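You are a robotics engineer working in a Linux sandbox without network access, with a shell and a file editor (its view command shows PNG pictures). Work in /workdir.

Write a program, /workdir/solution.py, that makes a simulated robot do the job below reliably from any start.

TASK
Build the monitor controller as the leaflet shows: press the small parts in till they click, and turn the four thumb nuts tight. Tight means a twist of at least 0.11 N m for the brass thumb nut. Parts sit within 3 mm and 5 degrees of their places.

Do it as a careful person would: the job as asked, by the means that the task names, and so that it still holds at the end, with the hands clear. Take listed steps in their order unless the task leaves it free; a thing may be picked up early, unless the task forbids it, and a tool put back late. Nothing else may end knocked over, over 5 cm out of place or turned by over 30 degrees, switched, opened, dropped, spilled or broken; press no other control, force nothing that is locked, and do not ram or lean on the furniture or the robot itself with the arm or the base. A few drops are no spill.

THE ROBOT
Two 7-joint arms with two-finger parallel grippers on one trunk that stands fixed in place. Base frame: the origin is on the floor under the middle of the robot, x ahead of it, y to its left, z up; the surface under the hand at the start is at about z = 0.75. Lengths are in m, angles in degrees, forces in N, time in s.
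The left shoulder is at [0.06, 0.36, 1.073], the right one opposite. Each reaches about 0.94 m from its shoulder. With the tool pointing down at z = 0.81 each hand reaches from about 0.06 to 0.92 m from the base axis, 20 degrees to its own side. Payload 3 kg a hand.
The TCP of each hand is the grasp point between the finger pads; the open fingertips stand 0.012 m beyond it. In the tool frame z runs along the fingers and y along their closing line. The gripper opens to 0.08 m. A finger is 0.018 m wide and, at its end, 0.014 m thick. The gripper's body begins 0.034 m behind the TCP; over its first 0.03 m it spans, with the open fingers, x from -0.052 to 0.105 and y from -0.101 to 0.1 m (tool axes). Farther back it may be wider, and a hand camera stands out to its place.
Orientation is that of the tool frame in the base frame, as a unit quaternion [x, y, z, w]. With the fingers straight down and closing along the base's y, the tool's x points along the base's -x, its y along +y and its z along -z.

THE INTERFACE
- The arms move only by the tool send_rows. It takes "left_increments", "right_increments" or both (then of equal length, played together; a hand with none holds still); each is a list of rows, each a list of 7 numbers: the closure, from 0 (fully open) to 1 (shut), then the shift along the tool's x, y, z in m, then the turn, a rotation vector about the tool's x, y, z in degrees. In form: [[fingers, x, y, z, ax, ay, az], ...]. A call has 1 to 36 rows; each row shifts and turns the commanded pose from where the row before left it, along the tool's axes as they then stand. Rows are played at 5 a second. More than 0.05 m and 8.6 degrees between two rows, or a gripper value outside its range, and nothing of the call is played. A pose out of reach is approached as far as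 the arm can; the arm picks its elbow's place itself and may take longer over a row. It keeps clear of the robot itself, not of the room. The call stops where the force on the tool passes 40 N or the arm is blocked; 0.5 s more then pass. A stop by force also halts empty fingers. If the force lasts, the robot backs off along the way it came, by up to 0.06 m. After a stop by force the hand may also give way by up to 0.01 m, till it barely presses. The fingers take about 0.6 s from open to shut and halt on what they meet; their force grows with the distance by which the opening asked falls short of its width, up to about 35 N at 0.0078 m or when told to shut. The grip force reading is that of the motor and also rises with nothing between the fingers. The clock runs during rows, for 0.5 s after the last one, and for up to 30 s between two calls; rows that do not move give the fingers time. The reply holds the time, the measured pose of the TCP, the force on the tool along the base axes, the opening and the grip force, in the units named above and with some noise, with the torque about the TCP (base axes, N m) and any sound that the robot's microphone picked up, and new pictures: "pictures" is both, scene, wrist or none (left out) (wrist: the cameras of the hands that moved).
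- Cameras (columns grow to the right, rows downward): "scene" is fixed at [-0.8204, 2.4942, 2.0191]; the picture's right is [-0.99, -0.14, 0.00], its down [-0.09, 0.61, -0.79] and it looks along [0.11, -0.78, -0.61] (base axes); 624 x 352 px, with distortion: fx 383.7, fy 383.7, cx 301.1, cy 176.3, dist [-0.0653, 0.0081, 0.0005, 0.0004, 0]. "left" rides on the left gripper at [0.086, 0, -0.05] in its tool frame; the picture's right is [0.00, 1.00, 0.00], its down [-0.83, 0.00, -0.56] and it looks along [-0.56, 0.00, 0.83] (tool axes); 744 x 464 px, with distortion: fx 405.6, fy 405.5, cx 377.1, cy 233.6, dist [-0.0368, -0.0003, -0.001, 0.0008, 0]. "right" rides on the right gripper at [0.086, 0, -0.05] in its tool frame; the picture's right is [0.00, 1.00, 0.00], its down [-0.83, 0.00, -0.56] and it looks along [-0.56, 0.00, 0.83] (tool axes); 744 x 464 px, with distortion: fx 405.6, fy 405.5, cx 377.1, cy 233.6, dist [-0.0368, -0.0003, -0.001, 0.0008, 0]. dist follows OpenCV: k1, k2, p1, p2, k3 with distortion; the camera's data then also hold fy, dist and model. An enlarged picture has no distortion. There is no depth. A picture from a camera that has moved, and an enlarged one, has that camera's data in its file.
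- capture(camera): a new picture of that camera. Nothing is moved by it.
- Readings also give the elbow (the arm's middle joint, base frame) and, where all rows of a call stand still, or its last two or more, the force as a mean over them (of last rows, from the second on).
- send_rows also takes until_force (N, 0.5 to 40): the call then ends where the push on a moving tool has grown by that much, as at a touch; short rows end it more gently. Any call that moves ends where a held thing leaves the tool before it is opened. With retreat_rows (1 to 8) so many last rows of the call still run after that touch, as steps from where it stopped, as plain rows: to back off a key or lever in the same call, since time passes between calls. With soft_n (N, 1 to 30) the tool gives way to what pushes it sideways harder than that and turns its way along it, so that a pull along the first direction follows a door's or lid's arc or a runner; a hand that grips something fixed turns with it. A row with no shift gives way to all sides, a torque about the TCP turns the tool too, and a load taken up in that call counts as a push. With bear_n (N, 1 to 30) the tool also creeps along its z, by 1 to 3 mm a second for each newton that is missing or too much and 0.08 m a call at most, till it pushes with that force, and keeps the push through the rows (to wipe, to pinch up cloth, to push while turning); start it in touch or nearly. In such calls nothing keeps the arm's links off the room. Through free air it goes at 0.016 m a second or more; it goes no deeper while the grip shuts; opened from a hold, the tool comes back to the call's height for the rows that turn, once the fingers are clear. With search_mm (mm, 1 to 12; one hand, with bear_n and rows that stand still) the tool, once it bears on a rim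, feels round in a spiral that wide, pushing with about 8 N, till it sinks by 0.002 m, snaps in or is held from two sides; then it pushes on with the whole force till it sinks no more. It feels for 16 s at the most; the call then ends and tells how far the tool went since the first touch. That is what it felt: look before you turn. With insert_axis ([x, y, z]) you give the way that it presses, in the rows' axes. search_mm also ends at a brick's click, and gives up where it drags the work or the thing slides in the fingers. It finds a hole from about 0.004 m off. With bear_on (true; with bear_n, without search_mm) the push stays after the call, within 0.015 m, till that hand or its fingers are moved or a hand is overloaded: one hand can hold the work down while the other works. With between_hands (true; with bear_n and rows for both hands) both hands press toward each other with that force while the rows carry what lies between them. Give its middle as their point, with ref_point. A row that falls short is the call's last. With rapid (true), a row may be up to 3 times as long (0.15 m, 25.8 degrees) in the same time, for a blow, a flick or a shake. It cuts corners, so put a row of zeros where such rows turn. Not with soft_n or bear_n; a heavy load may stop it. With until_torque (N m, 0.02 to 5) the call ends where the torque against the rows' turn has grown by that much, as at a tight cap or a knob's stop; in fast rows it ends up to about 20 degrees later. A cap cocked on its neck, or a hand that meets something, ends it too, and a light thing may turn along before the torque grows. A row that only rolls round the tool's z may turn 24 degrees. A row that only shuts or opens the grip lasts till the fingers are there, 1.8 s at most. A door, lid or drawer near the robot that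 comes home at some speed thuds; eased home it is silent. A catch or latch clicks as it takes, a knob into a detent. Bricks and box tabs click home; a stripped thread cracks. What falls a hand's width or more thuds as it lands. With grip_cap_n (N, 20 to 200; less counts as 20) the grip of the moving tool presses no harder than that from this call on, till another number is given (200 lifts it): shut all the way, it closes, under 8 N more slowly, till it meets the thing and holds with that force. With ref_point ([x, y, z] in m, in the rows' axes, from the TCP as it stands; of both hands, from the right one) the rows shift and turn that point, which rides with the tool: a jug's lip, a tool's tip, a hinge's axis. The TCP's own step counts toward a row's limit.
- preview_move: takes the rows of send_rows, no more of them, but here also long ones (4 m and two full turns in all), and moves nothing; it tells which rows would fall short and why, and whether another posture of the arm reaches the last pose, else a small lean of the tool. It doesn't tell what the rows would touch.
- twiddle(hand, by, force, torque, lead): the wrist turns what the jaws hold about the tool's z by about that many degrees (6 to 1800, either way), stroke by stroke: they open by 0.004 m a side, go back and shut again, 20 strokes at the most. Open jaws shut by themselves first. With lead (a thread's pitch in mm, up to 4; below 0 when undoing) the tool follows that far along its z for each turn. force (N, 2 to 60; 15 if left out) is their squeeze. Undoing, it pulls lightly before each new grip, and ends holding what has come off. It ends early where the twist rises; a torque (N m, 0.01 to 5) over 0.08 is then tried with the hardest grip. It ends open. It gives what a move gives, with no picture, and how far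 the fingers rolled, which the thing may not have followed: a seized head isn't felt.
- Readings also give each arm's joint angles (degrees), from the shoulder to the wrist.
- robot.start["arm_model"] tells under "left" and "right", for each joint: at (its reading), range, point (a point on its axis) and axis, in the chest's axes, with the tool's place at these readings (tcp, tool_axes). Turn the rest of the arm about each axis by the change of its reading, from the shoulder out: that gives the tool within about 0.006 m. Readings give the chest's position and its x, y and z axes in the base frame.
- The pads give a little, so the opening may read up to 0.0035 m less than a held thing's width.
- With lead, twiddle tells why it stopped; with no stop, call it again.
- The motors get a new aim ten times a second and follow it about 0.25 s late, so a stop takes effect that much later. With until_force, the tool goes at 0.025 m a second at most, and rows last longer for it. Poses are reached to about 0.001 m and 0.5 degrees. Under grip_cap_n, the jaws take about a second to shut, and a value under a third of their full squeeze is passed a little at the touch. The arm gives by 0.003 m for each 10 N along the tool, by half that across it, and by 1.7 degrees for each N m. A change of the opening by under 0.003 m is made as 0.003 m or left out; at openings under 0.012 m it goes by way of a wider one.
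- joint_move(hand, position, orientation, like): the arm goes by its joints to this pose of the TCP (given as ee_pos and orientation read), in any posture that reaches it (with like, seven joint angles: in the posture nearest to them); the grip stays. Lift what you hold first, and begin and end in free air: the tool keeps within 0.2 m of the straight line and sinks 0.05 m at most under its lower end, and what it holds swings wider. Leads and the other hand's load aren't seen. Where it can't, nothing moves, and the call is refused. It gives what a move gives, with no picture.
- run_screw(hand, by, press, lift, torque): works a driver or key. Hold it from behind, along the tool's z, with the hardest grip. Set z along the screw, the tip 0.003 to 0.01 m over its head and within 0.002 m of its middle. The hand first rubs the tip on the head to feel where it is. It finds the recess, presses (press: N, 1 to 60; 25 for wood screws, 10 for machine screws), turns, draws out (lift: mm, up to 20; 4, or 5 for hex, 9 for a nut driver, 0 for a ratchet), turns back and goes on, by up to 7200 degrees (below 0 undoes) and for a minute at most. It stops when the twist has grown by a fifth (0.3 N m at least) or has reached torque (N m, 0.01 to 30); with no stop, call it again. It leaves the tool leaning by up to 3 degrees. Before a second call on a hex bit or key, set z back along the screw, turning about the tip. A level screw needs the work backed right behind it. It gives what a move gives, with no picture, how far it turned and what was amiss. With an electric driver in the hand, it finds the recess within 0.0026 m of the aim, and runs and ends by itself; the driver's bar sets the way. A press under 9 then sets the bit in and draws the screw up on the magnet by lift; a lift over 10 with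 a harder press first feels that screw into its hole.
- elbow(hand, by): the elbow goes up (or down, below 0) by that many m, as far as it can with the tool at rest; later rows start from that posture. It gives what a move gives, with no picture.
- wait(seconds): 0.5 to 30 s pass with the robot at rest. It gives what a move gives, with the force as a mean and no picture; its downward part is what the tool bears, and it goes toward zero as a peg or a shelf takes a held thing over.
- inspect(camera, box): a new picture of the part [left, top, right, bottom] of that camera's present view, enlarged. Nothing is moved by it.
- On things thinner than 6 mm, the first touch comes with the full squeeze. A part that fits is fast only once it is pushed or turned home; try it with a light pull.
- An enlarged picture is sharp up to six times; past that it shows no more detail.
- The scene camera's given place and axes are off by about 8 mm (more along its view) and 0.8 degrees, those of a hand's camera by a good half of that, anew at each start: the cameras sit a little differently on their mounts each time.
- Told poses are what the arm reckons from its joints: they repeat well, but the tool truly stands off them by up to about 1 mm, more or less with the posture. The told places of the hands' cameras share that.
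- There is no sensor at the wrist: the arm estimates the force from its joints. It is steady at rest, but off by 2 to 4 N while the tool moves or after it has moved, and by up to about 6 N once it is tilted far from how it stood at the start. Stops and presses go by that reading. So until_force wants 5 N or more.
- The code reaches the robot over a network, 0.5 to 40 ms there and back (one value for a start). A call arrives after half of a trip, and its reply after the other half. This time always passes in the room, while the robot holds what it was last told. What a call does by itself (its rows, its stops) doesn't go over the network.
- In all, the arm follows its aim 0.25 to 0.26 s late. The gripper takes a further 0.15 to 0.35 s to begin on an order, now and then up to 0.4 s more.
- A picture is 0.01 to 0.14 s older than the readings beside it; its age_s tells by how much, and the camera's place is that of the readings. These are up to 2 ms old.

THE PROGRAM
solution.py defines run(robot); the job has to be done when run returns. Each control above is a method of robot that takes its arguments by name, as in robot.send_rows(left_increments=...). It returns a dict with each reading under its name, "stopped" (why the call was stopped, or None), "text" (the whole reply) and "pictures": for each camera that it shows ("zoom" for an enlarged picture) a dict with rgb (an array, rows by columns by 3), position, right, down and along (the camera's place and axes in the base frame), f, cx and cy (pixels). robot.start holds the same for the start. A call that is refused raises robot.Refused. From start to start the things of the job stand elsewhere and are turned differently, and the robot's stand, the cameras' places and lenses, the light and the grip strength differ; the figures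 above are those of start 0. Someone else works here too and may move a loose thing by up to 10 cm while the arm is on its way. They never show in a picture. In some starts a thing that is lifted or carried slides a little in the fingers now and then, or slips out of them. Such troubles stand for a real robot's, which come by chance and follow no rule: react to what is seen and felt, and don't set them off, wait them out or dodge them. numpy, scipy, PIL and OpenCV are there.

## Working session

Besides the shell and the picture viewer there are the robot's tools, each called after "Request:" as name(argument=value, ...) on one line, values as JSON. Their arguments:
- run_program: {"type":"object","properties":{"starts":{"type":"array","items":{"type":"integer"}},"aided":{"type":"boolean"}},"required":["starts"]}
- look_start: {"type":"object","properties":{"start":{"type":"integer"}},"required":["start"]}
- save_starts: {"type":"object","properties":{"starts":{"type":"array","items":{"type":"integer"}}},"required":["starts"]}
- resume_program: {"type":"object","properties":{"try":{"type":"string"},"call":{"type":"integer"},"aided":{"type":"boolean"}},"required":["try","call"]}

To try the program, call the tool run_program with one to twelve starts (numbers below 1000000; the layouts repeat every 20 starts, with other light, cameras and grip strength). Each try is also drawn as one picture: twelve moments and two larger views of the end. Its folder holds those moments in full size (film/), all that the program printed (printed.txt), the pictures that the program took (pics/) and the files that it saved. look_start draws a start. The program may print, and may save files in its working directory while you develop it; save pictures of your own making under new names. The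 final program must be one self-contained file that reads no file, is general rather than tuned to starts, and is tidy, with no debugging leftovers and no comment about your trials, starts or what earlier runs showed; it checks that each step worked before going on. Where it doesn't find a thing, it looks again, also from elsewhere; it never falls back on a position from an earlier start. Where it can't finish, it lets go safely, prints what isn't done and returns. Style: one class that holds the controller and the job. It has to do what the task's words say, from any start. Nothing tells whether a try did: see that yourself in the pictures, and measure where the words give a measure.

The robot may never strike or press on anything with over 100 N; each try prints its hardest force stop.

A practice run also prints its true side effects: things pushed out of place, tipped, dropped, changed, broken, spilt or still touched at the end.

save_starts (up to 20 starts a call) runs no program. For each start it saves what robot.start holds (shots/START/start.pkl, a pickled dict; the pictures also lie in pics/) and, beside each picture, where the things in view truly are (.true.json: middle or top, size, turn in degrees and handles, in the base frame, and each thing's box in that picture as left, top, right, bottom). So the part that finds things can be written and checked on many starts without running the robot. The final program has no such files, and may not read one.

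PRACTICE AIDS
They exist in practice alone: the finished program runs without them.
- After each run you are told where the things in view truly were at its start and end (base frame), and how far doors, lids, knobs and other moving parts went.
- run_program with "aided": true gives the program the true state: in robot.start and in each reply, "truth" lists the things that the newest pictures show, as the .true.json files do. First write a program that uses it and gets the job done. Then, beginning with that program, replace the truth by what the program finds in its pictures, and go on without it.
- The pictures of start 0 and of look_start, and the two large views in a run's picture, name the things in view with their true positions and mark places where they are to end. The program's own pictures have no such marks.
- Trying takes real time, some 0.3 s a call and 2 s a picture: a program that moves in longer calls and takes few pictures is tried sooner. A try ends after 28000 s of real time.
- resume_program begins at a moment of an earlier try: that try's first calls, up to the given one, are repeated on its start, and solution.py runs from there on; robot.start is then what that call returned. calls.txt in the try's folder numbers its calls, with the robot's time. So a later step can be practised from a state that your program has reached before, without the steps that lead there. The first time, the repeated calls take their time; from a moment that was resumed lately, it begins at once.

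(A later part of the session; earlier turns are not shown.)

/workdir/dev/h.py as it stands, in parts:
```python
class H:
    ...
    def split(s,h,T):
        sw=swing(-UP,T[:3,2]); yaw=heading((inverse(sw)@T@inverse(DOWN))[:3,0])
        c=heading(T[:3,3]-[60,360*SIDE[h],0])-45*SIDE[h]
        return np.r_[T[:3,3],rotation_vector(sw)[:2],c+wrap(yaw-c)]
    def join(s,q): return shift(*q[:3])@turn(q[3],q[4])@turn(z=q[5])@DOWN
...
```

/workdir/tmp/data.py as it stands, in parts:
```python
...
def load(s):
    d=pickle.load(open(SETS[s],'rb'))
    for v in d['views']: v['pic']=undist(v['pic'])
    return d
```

```bash
cd /workdir && cat src/10_shapes.py src/20_vision.py
```

```text
# Shapes: each thing is a few convex solids, each of one paint.

COLOURS = [  # paint, then its hue, saturation and value in a picture that is balanced on the mat
    ("mat", (188, 216.5), (0.22, 2), (14, 999)),
    ("green", (85, 155), (0.14, 2), (20, 999)),
    ("brass", (30, 50), (0.45, 2), (14, 999)),
    ("brass", (45, 78), (0.3, 2), (14, 999)),
    ("red", (-32, 11), (0.48, 2), (20, 999)),
    ("blue", (216.5, 245), (0.33, 2), (14, 999)),
    ("orange", (12, 30), (0.55, 2), (45, 999)),
    ("yellow", (36, 55), (0.5, 2), (25, 999)),
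    ("black", (-99, 999), (-1, 2), (-99, 24)),
    ("black", (-99, 70), (-1, 0.55), (-99, 46)),
    ("black", (-99, 999), (-1, 0.22), (-99, 72)),
    ("white", (-99, 70), (-1, 0.42), (66, 999)),
    ("white", (-99, 999), (-1, 0.15), (66, 999)),
    ("pink", (-18, 14), (0.17, 0.5), (55, 999)),
]
PAINTS = list(dict.fromkeys(colour[0] for colour in COLOURS))


def solid(paint, foot, top, smooth=False):
    """The convex solid between two polygons that run anticlockwise."""
    foot, top = np.asarray(foot, float), np.asarray(top, float)
    after = np.roll(np.arange(len(foot)), -1)
    sides = unit(np.cross(foot[after] - foot, top - foot))
    up = unit(np.cross(foot[1] - foot[0], foot[2] - foot[1]))
    edges, faces = [], []
    for i, j in enumerate(after):
        edges += [(foot[i], foot[j], sides[i], -up, False), (top[i], top[j], sides[i], up, False),
                  (foot[j], top[j], sides[i], sides[j], smooth)]
        faces += [(foot[i], foot[j], top[j]), (foot[i], top[j], top[i]),
                  (top[i], top[j], top.mean(0)), (foot[j], foot[i], foot.mean(0))]
    normals = np.vstack([sides, up, -up])
    offsets = (normals * np.vstack([foot, top[0], foot[0]])).sum(1)
    return Record(paint=PAINTS.index(paint), corners=np.vstack([foot, top]), edges=edges,
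                  faces=np.array(faces), planes=np.c_[normals, offsets])


def block(paint, size, z, at=(0, 0), top_size=None):
    square = np.array([[-0.5, -0.5], [0.5, -0.5], [0.5, 0.5], [-0.5, 0.5]])
    return solid(paint, np.c_[square * size + at, [z[0]] * 4], np.c_[square * (top_size or size) + at, [z[1]] * 4])


def rod(paint, diameter, z, at=(0, 0), sides=24):
    angles = np.arange(sides) * 2 * np.pi / sides
    ring = np.c_[np.cos(angles), np.sin(angles)] * diameter / 2 + at
    return solid(paint, np.c_[ring, [z[0]] * sides], np.c_[ring, [z[1]] * sides], smooth=sides > 6)


def shape(step, *solids):
    """Joins solids, with samples about a step apart along their edges and twice that on their faces."""
    rows = []
    for one in solids:
        for start, end, left, right, smooth in one.edges:
            count = int(norm(end - start) / step + 0.5) or int(norm(end - start) > 0.5)
            rows += [[*(start + (end - start) * (k + 0.5) / count), *unit(end - start), *left, *right, smooth,
                      one.paint] for k in range(count)]
    rows = np.array(rows)
    faces = np.vstack([one.faces for one in solids])
    paints = np.concatenate([[one.paint] * len(one.faces) for one in solids])
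    spans = np.cross(faces[:, 1] - faces[:, 0], faces[:, 2] - faces[:, 0])
    tally = np.cumsum(norm(spans)) / 2
    chosen = np.searchsorted(tally, np.arange(step ** 2, tally[-1], 2 * step ** 2))
    shares = np.random.default_rng(0).dirichlet(np.ones(3), len(chosen))
    corners = np.vstack([one.corners for one in solids])
    return Record(
        edge=Record(point=rows[:, :3], along=rows[:, 3:6], left=rows[:, 6:9], right=rows[:, 9:12],
                    smooth=rows[:, 12] > 0, paint=rows[:, 13].astype(int)),
        skin=Record(point=(faces[chosen] * shares[..., None]).sum(1), normal=unit(spans[chosen]),
                    paint=paints[chosen]),
        planes=np.vstack([one.planes for one in solids]),
        firsts=np.cumsum([0] + [len(one.planes) for one in solids[:-1]]),
        corners=corners, middle=(corners.min(0) + corners.max(0)) / 2, size=np.ptp(corners, axis=0),
        paint=solids[0].paint)


def hides(form, pose, eye, points):
    """Whether a shape lies between the eye and each of the points."""
    back = inverse(pose)
    planes = form.planes.astype(np.float32)
    start = np.float32(apply(back, points)) @ planes[:, :3].T - planes[:, 3] + 0.05
    slope = np.float32(apply(back, eye)) @ planes[:, :3].T - planes[:, 3] + 0.05 - start
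    crossing = -start / np.where(slope == 0, 1e-9, slope)
    enter = np.maximum.reduceat(np.where(slope < 0, crossing, 0), form.firsts, axis=1)
    leave = np.minimum.reduceat(np.where(slope >= 0, crossing, 1), form.firsts, axis=1)
    return (enter < leave).any(1)


def distance(form, pose, points):
    """About how far each point lies outside a shape; below 0 it lies inside."""
    beyond = apply(inverse(pose), points) @ form.planes[:, :3].T - form.planes[:, 3]
    return np.maximum.reduceat(beyond, form.firsts, axis=1).min(1)


# Vision: a view is a picture with the pose of its camera and the hand that hides some of it.

def paint_maps(rgb):
    """How well each pixel matches each paint, from 0 to 1."""
    hue, saturation, value = cv2.split(cv2.cvtColor(rgb, cv2.COLOR_RGB2HSV))
    channels = (((hue + 60) % 360 - 60, 4), (saturation, 0.1), (value, 14))
    maps = np.zeros((len(PAINTS),) + hue.shape, np.float32)
    for paint, *ranges in COLOURS:
        match = 1
        for (channel, blur), (low, high) in zip(channels, ranges):
            match = match * np.clip(np.minimum(channel - low, high - channel) / blur + 0.5, 0, 1)
        maps[PAINTS.index(paint)] = np.maximum(maps[PAINTS.index(paint)], match)
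    return maps.transpose(1, 2, 0)


def make_view(picture, tool, mount, gain, screens):
    rgb = cv2.GaussianBlur(picture["rgb"].astype(np.float32), (0, 0), 0.7) * np.float32(gain)
    levels = [np.dstack([rgb, paint_maps(rgb)])]
    while len(levels) < 5:
        levels.append(cv2.pyrDown(levels[-1]))
    return Record(rgb=rgb, levels=levels, focal=picture["f"], centre=np.array([picture["cx"], picture["cy"]]),
                  tool=tool, eye=tool @ mount, screens=screens)


def project(view, points):
    local = apply(inverse(view.eye), points)
    return local[..., :2] / np.maximum(local[..., 2:], 1) * view.focal + view.centre


def sample(view, pixels, level=0):
    """The colours and paint shares at some pixels (rows by columns by 2)."""
    return cv2.remap(view.levels[level], np.float32(pixels / 2 ** level), None, cv2.INTER_LINEAR,
                     borderMode=cv2.BORDER_REPLICATE)


def in_sight(view, form, pose, points):
    """The indices of those points of a shape that the picture shows."""
    pixels = project(view, points)
    shown = np.flatnonzero(((pixels > 2) & (pixels < np.array(view.rgb.shape[1::-1]) - 3)).all(1))
    for screen in [(form, pose), *view.screens]:
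        shown = shown[~hides(*screen, view.eye[:3, 3], points[shown])]
    return shown


def trace(view, form, pose, reach):
    """Looks for each visible edge of a shape within reach of where the pose puts it.

    Gives, per sample, its place, the direction across it, the gap to the edge found and its strength.
    """
    edge = form.edge
    rays = apply(inverse(pose), view.eye[:3, 3]) - edge.point
    left, right = (rays * edge.left).sum(1) > 0, (rays * edge.right).sum(1) > 0
    used = np.flatnonzero((left != right) | (left & ~edge.smooth))
    used = used[in_sight(view, form, pose, apply(pose, edge.point[used]))]
    if len(used) < 3:
        return np.zeros((0, 9))
    points = apply(pose, edge.point[used])
    across = unit(np.cross(rays[used], edge.along[used]))
    across *= np.sign((across * (edge.left + edge.right)[used]).sum(1, keepdims=True) + 1e-9)
    across = across @ pose[:3, :3].T
    flat = across @ view.eye[:3, :2]
    pixel_size = apply(inverse(view.eye), points)[:, 2] / view.focal * norm(flat)
    stride = max(reach / np.median(pixel_size) / 8, 0.8)
    steps = np.arange(-10, 11)
    line = sample(view, project(view, points)[:, None] + unit(flat)[:, None] * (steps * stride)[:, None],
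                  int(np.clip(np.log2(stride) + 0.3, 0, 4)))
    rows = np.arange(len(used))
    colour, paint = line[..., :3], line[rows, :, 3 + edge.paint[used]]
    change = colour[:, 2:] - colour[:, :-2]
    change = norm(2 * change - change.mean(2, keepdims=True))
    strength = change[:, 1:-1] / ((colour[:, 4:] + colour[:, :-4]).mean(2) / 2 + 25)
    strength = strength ** 2 / (strength ** 2 + 0.2 ** 2)
    strength *= np.where((left != right)[used, None], 0.3 + 0.7 * np.maximum(paint[:, :-4] - paint[:, 4:], 0), 0.7)
    strength *= (change[:, 1:-1] >= change[:, :-2]) & (change[:, 1:-1] >= change[:, 2:])
    best = np.argmax(strength * np.exp(-(steps[2:-2] * stride * pixel_size[:, None] / reach) ** 2), axis=1)
    before, at, after = (change[rows, best + k] for k in range(3))
    offset = steps[best + 2] + np.clip((after - before) / (2 * (2 * at - before - after) + 1e-6), -1, 1)
    return np.c_[points, across, offset * stride * pixel_size, strength[rows, best], pixel_size, used]


def trusts(found, reach):
    """The weight of each traced sample; a whole picture counts as a dozen or so measurements."""
    gap, strength, pixel_size = found[:, 6:9].T
    noise = 0.08 + 0.5 * pixel_size
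    return strength / (1 + (gap / np.maximum(reach / 3, noise / 2)) ** 2) / noise ** 2 * 16 / (len(found) + 20)


def fit(views, form, pose, spread, reach=3.0, axes=np.eye(4), finest=0.3):
    """Moves a shape onto the edges in the views.

    spread is how far the first pose may be off: three shifts and three turns along the given axes.
    """
    stiffness = np.diag(1 / np.r_[spread[:3], np.radians(spread[3:])] ** 2)
    frame = np.kron(np.eye(2), axes[:3, :3])
    stiffness, moved = frame @ stiffness @ frame.T, np.zeros(6)
    pixel_size = min(norm(apply(pose, form.middle) - view.eye[:3, 3]) / view.focal for view in views)
    finest = max(finest, 2 * pixel_size)
    for scale in [*np.geomspace(max(reach, finest), finest, 2 + int(3 * np.log2(max(reach / finest, 1)))), finest]:
        middle = apply(pose, form.middle)
        matrix, pull = stiffness.copy(), -stiffness @ moved
        for view in views:
            found = trace(view, form, pose, scale)
            levers = np.c_[found[:, 3:6], np.cross(found[:, :3] - middle, found[:, 3:6])]
            weighted = levers.T * trusts(found, scale) / (1 + scale / 0.6) ** 2 * 2.25
            matrix += weighted @ levers
            pull += weighted @ found[:, 6]
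        step = np.linalg.solve(matrix, pull)
        moved += step
        pose = shift(*(middle + step[:3])) @ turn(*np.degrees(step[3:])) @ shift(*-middle) @ pose
    return pose
```

```bash
cd /workdir && cat tmp/data.py tmp/v1.py && cat dev/h.py dev/hooks.py dev/collect.py
```

```text
import pickle,glob,cv2,numpy as np,sys
sys.path.insert(0,'/workdir'); sys.path.insert(0,'/workdir/tmp')
from mont import mont
SETS={int(f.split('start')[1].split('/')[0]):f for f in sorted(glob.glob('/workdir/runs/0*/data.pkl'))}
def undist(p):
    if p.get('dist') is None or not np.any(p['dist']): return p
    K=np.array([[p['f'],0,p['cx']],[0,p['fy'],p['cy']],[0,0,1]]); K2=K.copy(); K2[1,1]=p['f']
    m=cv2.initUndistortRectifyMap(K,np.array(p['dist']),None,K2,(744,464),cv2.CV_32FC1)
    q=dict(p); q['rgb']=cv2.remap(p['rgb'],*m,cv2.INTER_CUBIC,borderMode=cv2.BORDER_REPLICATE); q['dist']=None; return q
def load(s):
    d=pickle.load(open(SETS[s],'rb'))
    for v in d['views']: v['pic']=undist(v['pic'])
    return d
from data import *
from core import *
def hand_shape(w):
    out=[]
    for s in (1,-1):
        out+=[block('black',(18,14),(-6,TIP),(0,s*(w/2+7))),block('white',(22,14),(-26,-6),(0,s*(w/2+19)))]
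        sq=lambda sx,y0,y1,z:[[ -sx,min(s*y0,s*y1),z],[sx,min(s*y0,s*y1),z],[sx,max(s*y0,s*y1),z],[-sx,max(s*y0,s*y1),z]]
        out[-1]=solid('white',sq(11,w/2+17,w/2+27,-25),sq(10.5,w/2+7,w/2+15.5,-6))
    return shape(6,*out)
H80=hand_shape(80)
def V(v,mount=CAMERA,gain=1,scr=True): return make_view(v['pic'],v['tool'],mount,gain,[(H80,v['tool'])] if scr else [])
def draw(view,items,scale=1,rot=True,reach=None,im=None):
    im=np.clip(view.rgb[...,::-1],0,255).astype(np.uint8).copy()
    if scale!=1: im=cv2.resize(im,None,fx=scale,fy=scale,interpolation=cv2.INTER_CUBIC)
    for form,pose in items:
        f=trace(view,form,pose,reach or 0.5)
        for p in project(view,f[:,:3]): cv2.circle(im,tuple(np.round(((p+.5)*scale-.5)*16).astype(int)),14,(0,255,0),-1,cv2.LINE_AA,4)
    return cv2.rotate(im,cv2.ROTATE_180) if rot else im
def T(d,key): return [t for t in d['truth'] if key in t['name']]
def gains(d):
    g={}
    for h in SIDE:
        x=np.vstack([v['pic']['rgb'][:330:4,::4].reshape(-1,3) for v in d['views'] if v['tag']=='survey' and v['hand']==h]).astype(float)
        g[h]=np.array([62,92,125])/np.median(x[x[:,2]>1.5*x[:,0]+5],0)
    return g
def pads(w,a=9.4,b=9.1,xt=7.4,zt=11.0):
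    out=[]
    for s in (1,-1):
        p=block('black',(17.5,6),(-6,8),(0,s*(w/2+5.5)))
        p.planes[:,3]-=5
        o=np.array([0,s,0.]); X=np.array([1.,0,0]); Z=UP
        p.edges=[(np.array([8.75,s*(w/2+a),-5]),np.array([8.75,s*(w/2+b),7]),X,unit(o-X),False),
                 (np.array([xt,s*(w/2+2.5),zt]),np.array([xt,s*(w/2+7.5),zt]),X,Z,False)]
        out.append(p)
    return shape(0.5,*out)
MATS=shape(10,block('mat',(320,640),(-7,0)))
PAD=pads(80.1)
def calib(views,mount,kit,verbose=False):
    moved=np.zeros(12); K=np.diag(1/np.r_[5,5,5,np.radians([.6,.6,.6]),30,30,1,np.radians([.05,.05,3])]**2)
    for reach in (12,10,8,6,4,3,2,1.5,1,.7,.5,.5):
        A=K.copy(); b=-K@moved; res=[]
        for v in views:
            v.eye=v.tool@mount; scr=v.screens
            for form,pose,r,own in ((PAD,v.tool,reach,0),(MATS,kit,2*reach+1,1)):
                v.screens=scr if own else []
                f=trace(v,form,pose,r); n=f[:,3:6]@v.tool[:3,:3]; p=apply(inverse(v.tool),f[:,:3])
                L=np.c_[-n,-np.cross(p-CAMERA[:3,3],n),own*f[:,3:6],own*np.cross(f[:,:3]-kit[:3,3],f[:,3:6])]
                W=L.T*trusts(f,r)/(1+reach/.6)**2; A+=W@L; b+=W@f[:,6]
                res.append(round(float(np.median(abs(f[:,6]))),2))
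            v.screens=scr
        s=np.linalg.solve(A,b); moved+=s
        mount=shift(*(CAMERA[:3,3]+s[:3]))@turn(*np.degrees(s[3:6]))@shift(*-CAMERA[:3,3])@mount
        kit=placed(turn(*np.degrees(s[9:]))@kit,kit[:3,3]+s[6:9])
    for v in views: v.eye=v.tool@mount
    return mount,kit,res
class H:
    def __init__(s, robot):
        s.robot=robot; s.r=robot.start; s.cl={h:max(0,1-s.r[h+'_width']/0.08) if s.r[h+'_grip_force']<3 else 1 for h in SIDE}; s.truth={}; s.note(s.r); s.n=0
        s.K=dict(f=405.6,cx=377.1,cy=233.6)
    def note(s,r):
        for t in r.get('truth') or []: s.truth[t['name'],tuple(t['centre'])]=t
    def tool(s,h):
        T=np.eye(4); T[:3,:3]=Rotation.from_quat(s.r[h+'_orientation']).as_matrix(); T[:3,3]=np.array(s.r[h+'_ee_pos'])*1000; return T
    def split(s,h,T):
        sw=swing(-UP,T[:3,2]); yaw=heading((inverse(sw)@T@inverse(DOWN))[:3,0])
        c=heading(T[:3,3]-[60,360*SIDE[h],0])-45*SIDE[h]
        return np.r_[T[:3,3],rotation_vector(sw)[:2],c+wrap(yaw-c)]
    def join(s,q): return shift(*q[:3])@turn(q[3],q[4])@turn(z=q[5])@DOWN
    def rows(s,h,goals,step=40,ang=7.5):
        C=s.tool(h); rows=[]; a=s.split(h,C)
        for G in goals:
            b=s.split(h,G); n=int(max(norm(b[:3]-a[:3])/step,norm(b[3:]-a[3:])/ang))+1
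            for i in range(1,n+1):
                N=s.join(a+(b-a)*i/n); S=inverse(C)@N; C=N
                rows.append([s.cl[h],*(S[:3,3]/1000),*rotation_vector(S)])
            a=b
        return rows
    def send(s,h,rows,**k):
        while rows:
            n=36 if k or len(rows)<14 else 10
            s.r=s.robot.send_rows(**{h+'_increments':[[float(np.clip(x,-99,99)) for x in r] for r in rows[:n]]},**k); rows=rows[n:]
            if s.r['stopped']: break
            if not k and s.tool(h)[2,3]>850 and abs(s.r[h+'_elbow'][1])>0.39:
                P('  elbow',h,s.r[h+'_elbow']); s.r=s.robot.elbow(hand=h,by=0.3)
        return s.r
    def go(s,h,*goals,step=40,**k):
        r=s.send(h,s.rows(h,goals,step)+[[s.cl[h]]+[0]*6]*(0 if k else 1),**k)
        e=norm(s.tool(h)[:3,3]-goals[-1][:3,3])
        if (r['stopped'] or e>1.5) and not k: P('  short',h,goals[-1][:3,3],e,r['stopped'])
        if r['stopped'] and not k: raise SystemExit
    def push(s,h,d,step=3,**k):
        n=int(abs(d)/step)+1
        s.send(h,[[s.cl[h],0,0,d/n/1000,0,0,0]]*n+([] if k else [[s.cl[h]]+[0]*6]),**k)
    def grip(s,h,w,**k):
        s.cl[h]=float(np.clip(1-w/80,0,1)); s.send(h,[[s.cl[h]]+[0]*6]*2,**k)
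    def say(s,h,tag):
        r=s.r; P(tag,s.tool(h)[:3,3],'F',np.round(r[h+'_contact_force'],1),'T',np.round(r[h+'_wrist_torque'],2),'w',r[h+'_width']*1000,'g',r[h+'_grip_force'],r['stopped'] or '',[ (k,r[k]) for k in r if 'sound' in k or 'hear' in k])
    def eye(s,h,target,dist=170,yaw=0,elev=45):
        R=turn(z=yaw)@turn(y=elev-55.8)@DOWN; C=R@CAMERA
        s.go(h,placed(R,np.array(target)-C[:3,2]*dist-C[:3,3]))
    def zoom(s,h,target,rad,tag):
        v=apply(inverse(s.tool(h)@CAMERA),target); K=s.K
        u=v[:2]/v[2]*K['f']+[K['cx'],K['cy']]; hh=min(230,max(39,K['f']*rad/v[2])); hw=hh*744/464
        u=np.clip(u,[hw,hh],[744-hw,464-hh])
        b=np.clip([u[0]-hw,u[1]-hh,u[0]+hw,u[1]+hh],0,[744,464,744,464]).round()
        r=s.robot.inspect(camera=h,box=b.astype(int).tolist()); p=r['pictures']['zoom']; s.note(r)
        s.n+=1; keep(f'z{s.n:02d}_{tag}',dict(hand=h,pic=p,tool=s.tool(h),tools={k:s.tool(k) for k in SIDE},truth=r.get('truth'),width=s.r[h+'_width']))
        cv2.imwrite(f'z{s.n:02d}_{tag}.png',cv2.rotate(p['rgb'][...,::-1],cv2.ROTATE_180))
        return r
    def park(s,h):
        T=s.tool(h); s.go(h,placed(T,[*T[:2,3],max(T[2,3],950)]),shift(400,340*SIDE[h],1050)@DOWN)
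def DN(p,yaw=0,tilt=0): return shift(*p)@turn(z=yaw)@turn(y=tilt)@DOWN
def extra(r):
    return [l for l in r['text'].split('\n') if not l.startswith(('t:','left','right','chest'))]
def tr(r,*keys): return [(t['name'][-8:],[round(x*1000) for x in t['centre']],t['yaw'],t['tilt']) for t in r['truth'] if any(k in t['name'] for k in keys)]
import pickle as _pickle
def keep(name, obj):
    _pickle.dump(obj, open(name + '.pkl', 'wb'))
def P(*a):
    print(*[np.round(x, 2).tolist() if isinstance(x, (np.ndarray, float, np.floating)) else x for x in a], flush=True)
def brief(T):
    return np.round(T[:3, 3], 2).tolist(), 'yaw', round(float(heading(T[:3, 0])), 2), 'tilt', round(float(between(T[:3, 2], UP)), 2)
def run(robot):
    st=[robot.start]; cmd={}
    def tool(h):
        T=np.eye(4); T[:3,:3]=Rotation.from_quat(st[0][h+'_orientation']).as_matrix(); T[:3,3]=np.array(st[0][h+'_ee_pos'])*1000; return T
    def go(h,G):
        A=tool(h); rv=rotation_vector(inverse(A)@G); d=G[:3,3]-A[:3,3]
        n=int(max(norm(d)/40,norm(rv)/8))+1; rows=[]; C=A
        for i in range(1,n+1):
            N=placed(A@turn(*(rv*i/n)),A[:3,3]+d*i/n); S=inverse(C)@N; C=N
            rows.append([0,*(S[:3,3]/1000),*rotation_vector(S)])
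        st[0]=robot.send_rows(**{h+'_increments':rows+[[0]*7]*2})
        if st[0]['stopped'] or norm(tool(h)[:3,3]-G[:3,3])>2: P('short',h,G[:3,3],st[0]['stopped'])
    truth={}; views=[]
    def note(r):
        for t in r['truth']: truth[t['name'],tuple(t['centre'])]=t
    def pic(h,tag,target=None,rad=0):
        if target is None: r=robot.capture(camera=h); p=r['pictures'][h]
        else:
            v=apply(inverse(tool(h)@CAMERA),target); K=robot.start['pictures'][h]
            u=v[:2]/v[2]*K['f']+[K['cx'],K['cy']]; hh=max(39,K['f']*rad/v[2]); hw=hh*744/464
            b=np.clip([u[0]-hw,u[1]-hh,u[0]+hw,u[1]+hh],0,[744,464,744,464]).round()
            r=robot.inspect(camera=h,box=b.astype(int).tolist()); p=r['pictures']['zoom']
        note(r); views.append(dict(tag=tag,hand=h,pic=p,tool=tool(h),target=target))
    def eye(h,pos,yaw=0,tilt=0):
        R=turn(z=yaw)@turn(y=tilt)@DOWN; go(h,placed(R,np.array(pos)-(R@CAMERA)[:3,3]))
    note(robot.start)
    base=[t for t in truth.values() if 'base' in t['name']][0]
    cov=[t for t in truth.values() if 'cover' in t['name']][0]
    kit=np.array([cov['centre'][0]*1000-18,cov['centre'][1]*1000-215,757])
    go('right',shift(400,-430,1080)@DOWN)
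    for h in ('left','right'):
        s=SIDE[h]
        for y in ((330,110) if s>0 else (-230,-20)):
            for x,z,t in ((-210,330,12),(-60,300,12)):
                eye(h,kit+[x,y,z],0,t); pic(h,'survey')
        for t in list(truth.values()):
            c=np.array(t['centre'])*1000; n=t['name']
            if any(k in n for k in('leaflet','cloth','kit')): continue
            big=any(k in n for k in('base','board','cover'))
            if (c[1]>0)!=(s>0): continue
            if big:
                for o,yaw in (((-130,70,200),0),((-130,-70,200),0),((-60,0,230),0)):
                    if c[0]+o[0]<640: eye(h,c+o,yaw); pic(h,n,c,85)
            else:
                for o in ((-110,55,150),(-110,-55,150)):
                    eye(h,c+o); pic(h,n,c+np.random.randn(3)*2,26)
        go(h,shift(400,430*s,1080)@DOWN)
    keep('data',dict(views=views,truth=list(truth.values()),kit=kit))
```

```bash
cd /workdir; ls start0/pics; ls shots | head -30
```

```text
000_left.json
000_left.png
000_right.json
000_right.png
000_scene.json
000_scene.png
0
1
10
11
12
13
14
15
16
17
18
19
2
3
4
5
6
7
8
9
```

View /workdir/start0/pics/000_left.png

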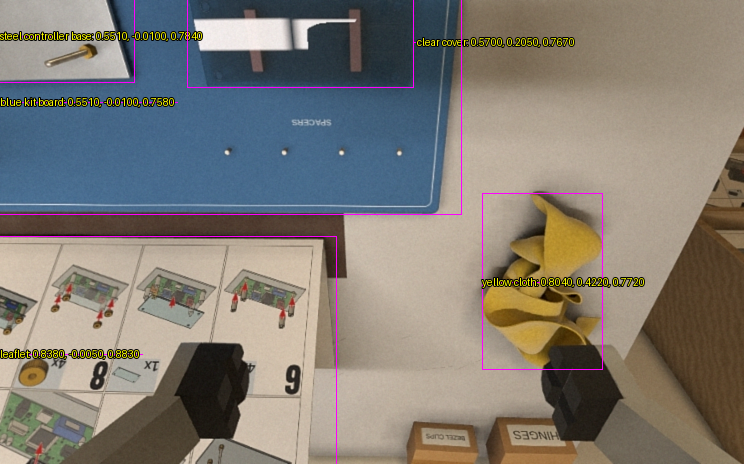

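```bash
cd /workdir && cat tmp/mont.py; python3 - <<'E'
import pickle,numpy as np
A=pickle.load(open('tmp/allT.pkl','rb'))
print(type(A)); k=list(A)[0] if isinstance(A,dict) else 0
print(A[k] if not isinstance(A[k],dict) else list(A[k].items())[:4])
E
```

```text
import sys,cv2,numpy as np
def mont(files,out,cols=2,scale=1.0,rot=False):
    ims=[cv2.imread(f) if isinstance(f,str) else f for f in files]
    if rot: ims=[cv2.rotate(i,cv2.ROTATE_180) for i in ims]
    ims=[cv2.resize(i,None,fx=scale,fy=scale,interpolation=cv2.INTER_AREA if scale<1 else cv2.INTER_CUBIC) for i in ims]
    h=max(i.shape[0] for i in ims);w=max(i.shape[1] for i in ims)
    rows=(len(ims)+cols-1)//cols
    M=np.zeros((rows*h,cols*w,3),np.uint8)
    for k,i in enumerate(ims):
        M[k//cols*h:k//cols*h+i.shape[0],k%cols*w:k%cols*w+i.shape[1]]=i
    cv2.imwrite(out,M)
if __name__=='__main__':
    mont(sys.argv[4:],sys.argv[1],int(sys.argv[2]),float(sys.argv[3]))
<class 'dict'>
[{'name': 'steel controller base', 'centre': [0.551, -0.01, 0.784], 'size': [0.17, 0.084, 0.055], 'yaw': -90.0, 'tilt': 0, 'foot_top_z': [0.757, 0.812], 'box': [-5, -8, 134, 82]}, {'name': 'green controller board', 'centre': [0.428, 0.184, 0.77], 'size': [0.14, 0.058, 0.014], 'yaw': 175.0, 'tilt': 11, 'foot_top_z': [0.757, 0.784]}, {'name': 'white spacer', 'centre': [0.646, -0.075, 0.771], 'size': [0.012, 0.012, 0.028], 'yaw': 124.0, 'tilt': 0, 'foot_top_z': [0.757, 0.785]}, {'name': 'clear cover', 'centre': [0.57, 0.205, 0.767], 'size': [0.146, 0.058, 0.003], 'yaw': -90.0, 'tilt': 0, 'foot_top_z': [0.765, 0.768], 'box': [187, -7, 413, 87]}, {'name': 'red firmware module', 'centre': [0.64, -0.268, 0.76], 'size': [0.016, 0.006, 0.022], 'yaw': 104.0, 'tilt': 90, 'foot_top_z': [0.757, 0.763]}, {'name': 'yellow voltage jumper',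 'centre': [0.658, -0.171, 0.761], 'size': [0.011, 0.008, 0.022], 'yaw': 18.0, 'tilt': 96, 'foot_top_z': [0.756, 0.767]}, {'name': 'brass thumb nut', 'centre': [0.675, -0.294, 0.763], 'size': [0.018, 0.018, 0.012], 'yaw': -65.0, 'tilt': 0, 'foot_top_z': [0.757, 0.769]}, {'name': 'brass thumb nut', 'centre': [0.589, -0.294, 0.763], 'size': [0.018, 0.018, 0.012], 'yaw': 171.0, 'tilt': 0, 'foot_top_z': [0.757, 0.769]}, {'name': 'yellow cloth', 'centre': [0.804, 0.422, 0.772], 'corners': [[0.691, 0.396, 0.764], [0.694, 0.391, 0.751], [0.892, 0.422, 0.773], [0.875, 0.496, 0.752]], 'top_z': 0.826, 'own_corners': [[0.694, 0.391, 0.751], [0.817, 0.386, 0.751], [0.848, 0.503, 0.751], [0.775, 0.368, 0.772]], 'lies_open': 0.18, 'box': [482, 193, 602, 369]}, {'name': 'leaflet', 'centre': [0.838, -0.005, 0.883], 'size': [0.42, 0.193, 0.265], 'yaw': -90.0, 'tilt': 0, 'foot_top_z': [0.75, 1.015], 'box': [-7, 236, 336, 477]}, {'name': 'blue kit board', 'centre': [0.551, -0.01, 0.758], 'size': [0.64, 0.32, 0.016], 'yaw': -90.0, 'tilt': 0, 'foot_top_z': [0.75, 0.766], 'box': [-7, -11, 461, 214]}]
```

```bash
cd /workdir && python3 - <<'E'
import sys; sys.path.insert(0,'tmp')
from v1 import *
d=load(24)
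ims=[cv2.rotate(v['pic']['rgb'][...,::-1],cv2.ROTATE_180) for v in d['views'] if v['tag']=='survey']
im=np.vstack([np.hstack([ims[i+1],ims[i]]) for i in (0,2,6,4)])
cv2.imwrite('tmp/m.png',im)
print(im.shape,[ (t['name'],t['centre']) for t in d['truth']])
E
```

```text
(1856, 1488, 3) [('steel controller base', [0.698, -0.055, 0.784]), ('green controller board', [0.564, 0.036, 0.764]), ('white spacer', [0.784, 0.312, 0.764]), ('white spacer', [0.717, 0.338, 0.764]), ('white spacer', [0.871, 0.115, 0.764]), ('white spacer', [0.781, -0.092, 0.771]), ('clear cover', [0.716, 0.16, 0.767]), ('black heat sink', [0.865, -0.247, 0.763]), ('red firmware module', [0.788, -0.274, 0.76]), ('blue audio module', [0.662, -0.367, 0.76]), ('orange fuse', [0.763, -0.131, 0.76]), ('yellow voltage jumper', [0.642, -0.275, 0.761]), ('brass thumb nut', [0.828, -0.123, 0.763]), ('brass thumb nut', [0.728, -0.339, 0.763]), ('brass thumb nut', [0.641, -0.233, 0.763]), ('brass thumb nut', [0.816, -0.323, 0.763])]
```

View /workdir/tmp/m.png

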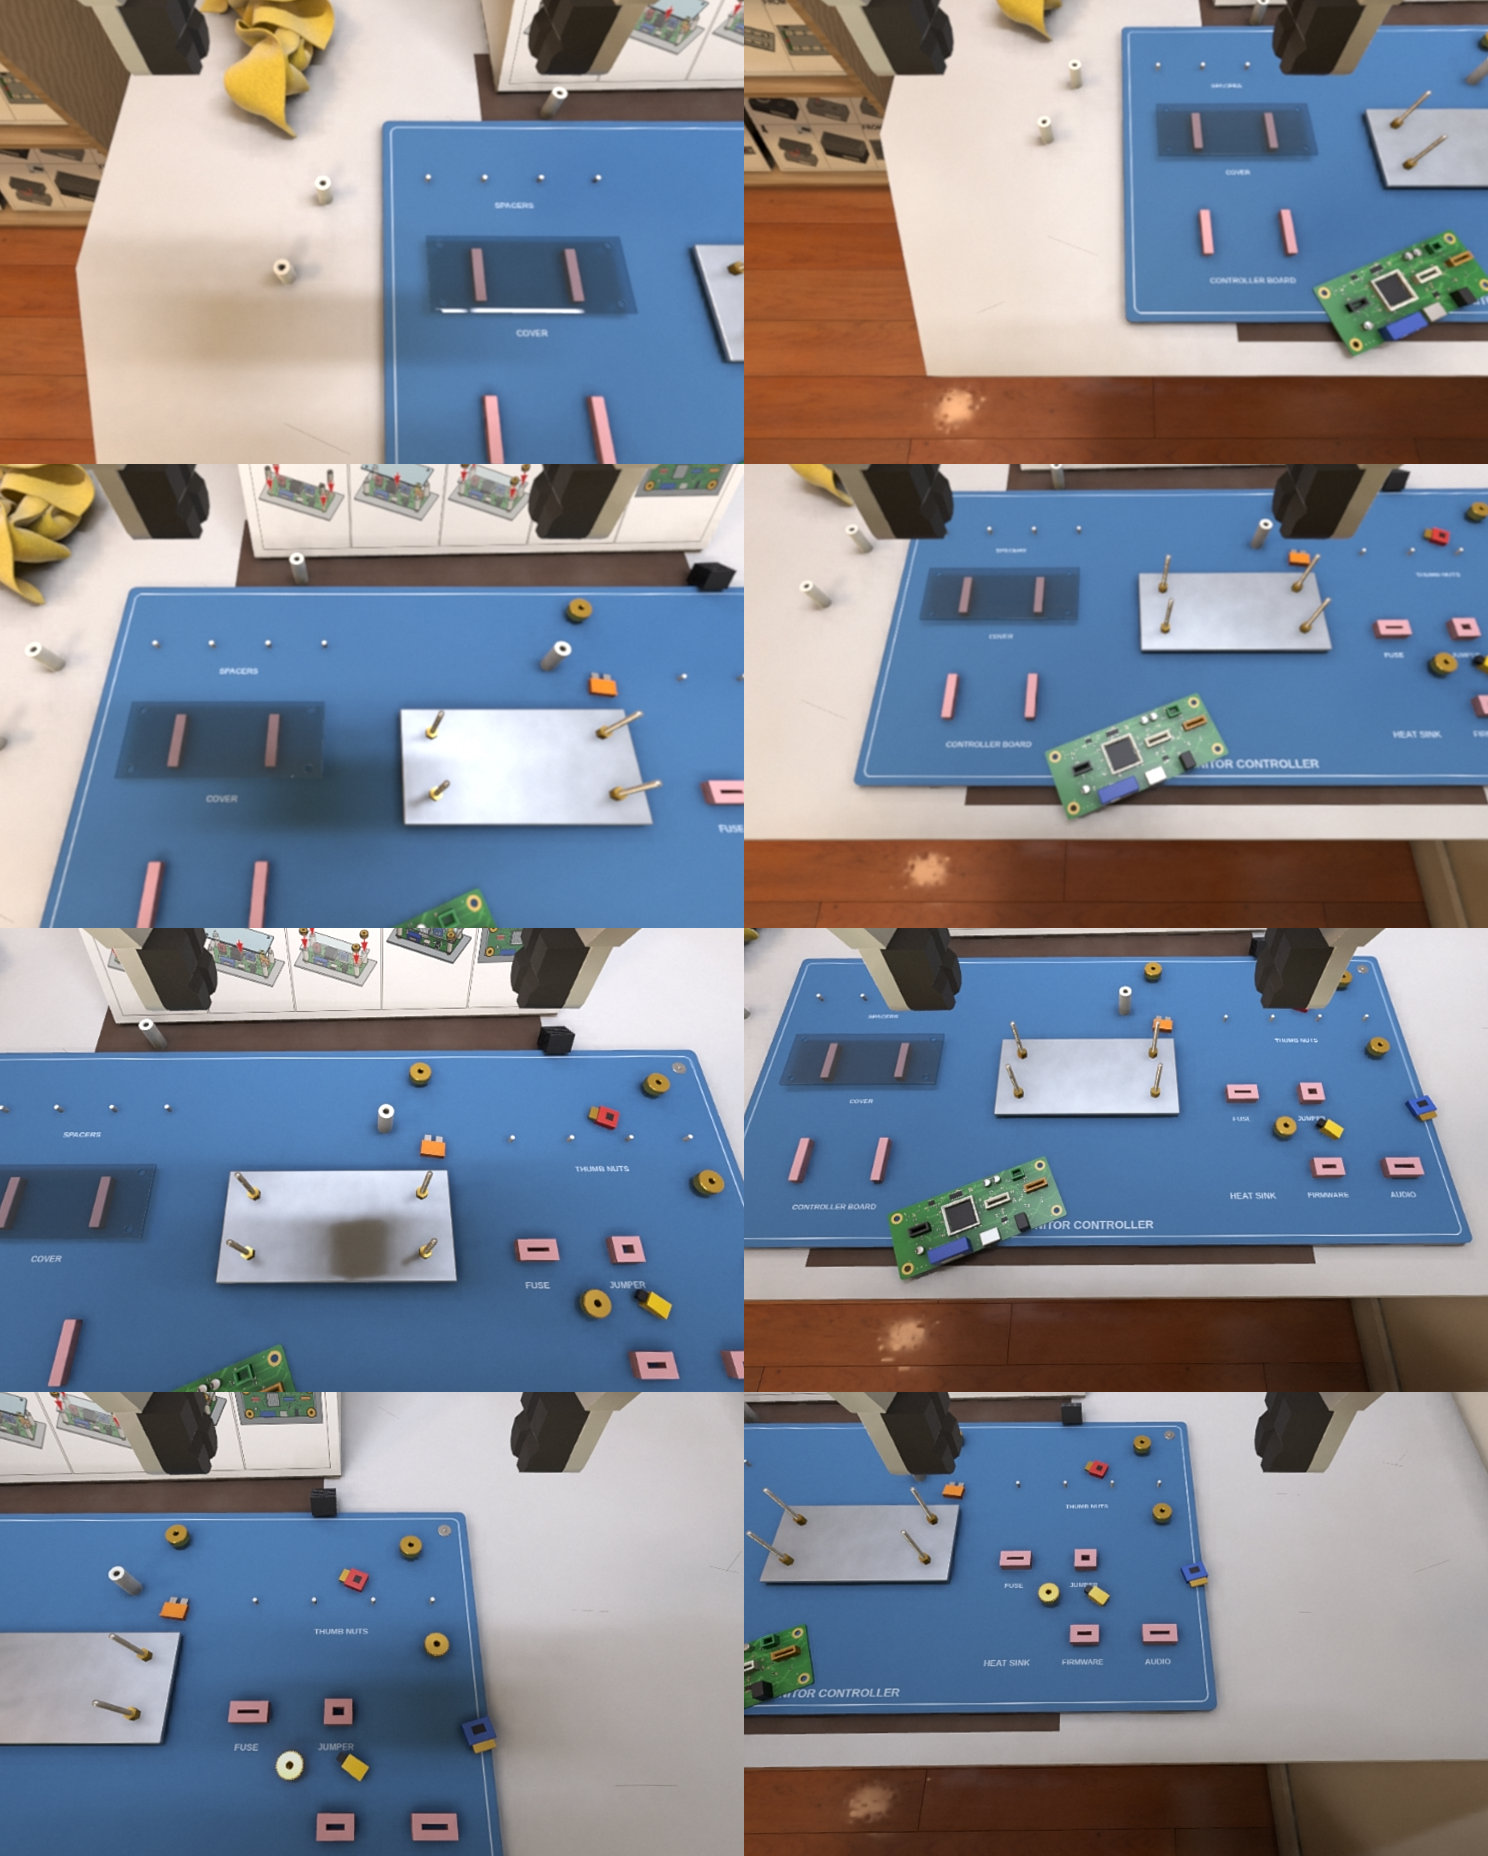

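```bash
cd /workdir && python3 - <<'E'
import pickle,numpy as np
A=pickle.load(open('tmp/allT.pkl','rb'))
for s in range(20):
    L=A[s]
    out=[]
    for t in L:
        n=t['name'].split()[-1][:3] if 'module' not in t['name'] else t['name'][:3]
        if 'kit' in t['name']: n='KIT'
        if n in('clo','lea','cov'): continue
        c=np.array(t['centre'])*1000
        out.append(f"{n}({c[0]:.0f},{c[1]:.0f}"+(f" y{t['yaw']:.0f}" if n in('bas','boa') else '')+(f" t{t['tilt']}" if t['tilt'] not in (0,90,96) else '')+")")
    print(s,' '.join(out))
E
```

```text
0 bas(551,-10 y-90) boa(428,184 y175 t11) spa(646,-75) red(640,-268) jum(658,-171) nut(675,-294) nut(589,-294) KIT(551,-10)
1 bas(673,5 y-160) boa(552,199 y29 t6) spa(810,375) spa(767,442) spa(769,117) spa(638,117) sin(492,49) red(636,-135) blu(758,-204) fus(498,-129 t87) jum(769,-125) nut(478,-20) nut(510,-185) nut(578,-145) nut(656,-243)
2 bas(661,7 y-143) boa(501,186 y107) spa(593,313) spa(748,232) spa(524,82) spa(718,143) sin(637,-113) red(612,-279) blu(721,-179) jum(768,-188) nut(668,-246) nut(582,-190) KIT(648,-5)
3 bas(592,122 y126) boa(534,330 y-17 t14) spa(654,455) spa(736,483) spa(661,-51) spa(734,214) red(586,-154) blu(614,-191) fus(813,41 t63) jum(695,-148) nut(797,125) nut(579,-81) nut(760,-152) nut(664,-136) KIT(643,92)
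4 bas(698,-55 y-90) boa(564,36 y-68) spa(784,312) spa(717,338) spa(871,115) spa(781,-92) sin(865,-247 t31) red(788,-274) blu(662,-367) fus(763,-130 t87) jum(642,-274) nut(828,-123) nut(728,-339) nut(641,-233) nut(816,-323)
5 bas(569,55 y47) boa(513,260 y-90) spa(660,405) spa(666,326) spa(552,-62) spa(703,158) sin(729,105) red(559,-221) blu(545,-114) jum(703,-228) nut(713,-82) nut(733,-179) nut(735,-230) nut(634,-178) KIT(598,45)
6 bas(577,132 y-46) boa(513,310 y-90) spa(660,411) spa(564,405) spa(734,106) spa(699,195) red(562,-210) blu(584,-152) fus(645,23 t87) jum(639,-236 t86) nut(417,38) nut(712,-213) nut(738,-117) nut(626,-87) KIT(598,95)
7 bas(599,-1 y-90) boa(481,2 y-115) spa(619,417) spa(566,426) spa(746,258) spa(658,138) sin(486,115) blu(626,-124) fus(731,41 t87) nut(755,-154) nut(535,-199) nut(643,-195) nut(690,-266) KIT(598,45)
8 bas(565,-61 y92 t1) boa(416,184 y136) spa(533,393) spa(636,247) spa(471,-59) jum(485,-272) nut(619,-204) nut(578,-199) KIT(498,-5)
9 bas(701,22 y-96) boa(571,30 y-72) spa(671,375) spa(692,417) spa(845,208) spa(787,-25) sin(575,-98) red(724,-244) blu(782,-243) fus(847,-116 t87) jum(566,-243) nut(605,153) nut(564,-197) nut(706,-166) nut(634,-303)
10 bas(642,127 y32) boa(579,312 y-89 t11) spa(664,322) spa(718,451) spa(872,203) spa(773,114) sin(515,-101) red(696,-68) blu(784,-91) fus(823,95 t87) jum(813,-112) nut(843,59) nut(644,-108) nut(759,-174) nut(665,-218)
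11 bas(606,64 y80) boa(466,141 y-56) spa(616,425) spa(698,378) spa(748,69) spa(668,210) sin(492,20) red(587,-192) blu(733,-145) fus(739,-7 t87) nut(712,82) nut(631,-218) nut(616,-119) KIT(598,95)
12 bas(713,118 y-167) boa(530,251 y-23 t9) spa(621,460) spa(784,337) spa(495,125) spa(633,213) sin(767,-46) red(588,-197) blu(727,-130) fus(777,198 t87) jum(758,-106) nut(779,9) nut(657,-132) nut(586,-150) nut(654,-183)
13 bas(669,69 y-99) boa(529,255 y58 t8) spa(686,410) spa(635,404) spa(763,54) spa(748,190) sin(497,-107) red(680,-251) blu(539,-198) fus(555,80 t87) jum(709,-233) nut(582,127) nut(610,-214) nut(788,-143) nut(771,-229)
14 bas(621,25 y36) boa(446,155 y126) spa(539,410) spa(470,350) spa(688,165) spa(580,142) red(666,-256) blu(621,-205) jum(571,-266) nut(486,-33) nut(687,-120) nut(574,-119) KIT(548,45)
15 bas(716,61 y-35) boa(531,268 y-90 t12) spa(655,412) spa(690,483) spa(493,98) spa(748,190) sin(666,-84) red(596,-230) blu(699,-237) jum(678,-197) nut(539,86) nut(606,-197) nut(683,-143) nut(782,-261) KIT(648,45)
16 bas(762,96 y177) boa(566,322 y-59 t8) spa(663,319) spa(676,457) spa(655,1) spa(670,203) sin(530,207 t25) red(719,-107) blu(565,-125) fus(541,-55 t87) jum(800,-201) nut(868,-9) nut(771,-164) nut(633,-206) nut(672,-187)
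17 bas(692,13 y92) boa(495,66 y-98) spa(597,336) spa(742,276) spa(797,225) spa(594,162) sin(804,81) red(616,-138) blu(518,-137) fus(552,-55 t87) jum(605,-169) nut(803,-64) nut(608,-246) nut(563,-216) nut(690,-187)
18 bas(570,87 y87) boa(495,299 y-150 t8) spa(728,389) spa(643,447) spa(698,5) spa(683,120) sin(728,166) red(698,-196) blu(606,-161) fus(741,122 t87) nut(628,-98) nut(711,-117) KIT(599,88)
19 bas(622,-29 y-126) boa(515,184 y111 t8) spa(775,217) spa(724,229) spa(803,73) spa(719,84) sin(737,-82) red(598,-312) blu(762,-259) fus(779,-70 t87) jum(718,-166) nut(521,-220) nut(639,-273) nut(679,-284) KIT(648,-5)
```

```bash
cd /workdir
python3 - <<'E'
import sys; sys.path.insert(0,'tmp')
from v1 import *
ims=[]
for key in ('red','blue a','fuse','jumper','sink','nut','spacer'):
    row=[]
    for s in (20,22,23,26,28):
        d=load(s)
        vs=[v for v in d['views'] if key in v['tag']]
        if vs: row.append(cv2.rotate(vs[0]['pic']['rgb'][40:424,160:584,::-1],cv2.ROTATE_180))
    row=(row+[row[0]*0]*5)[:5]
    ims.append(np.hstack(row))
im=np.vstack(ims); cv2.imwrite('tmp/m.png',cv2.resize(im,None,fx=.62,fy=.62,interpolation=cv2.INTER_AREA))
E
```

```text
(no output)
```

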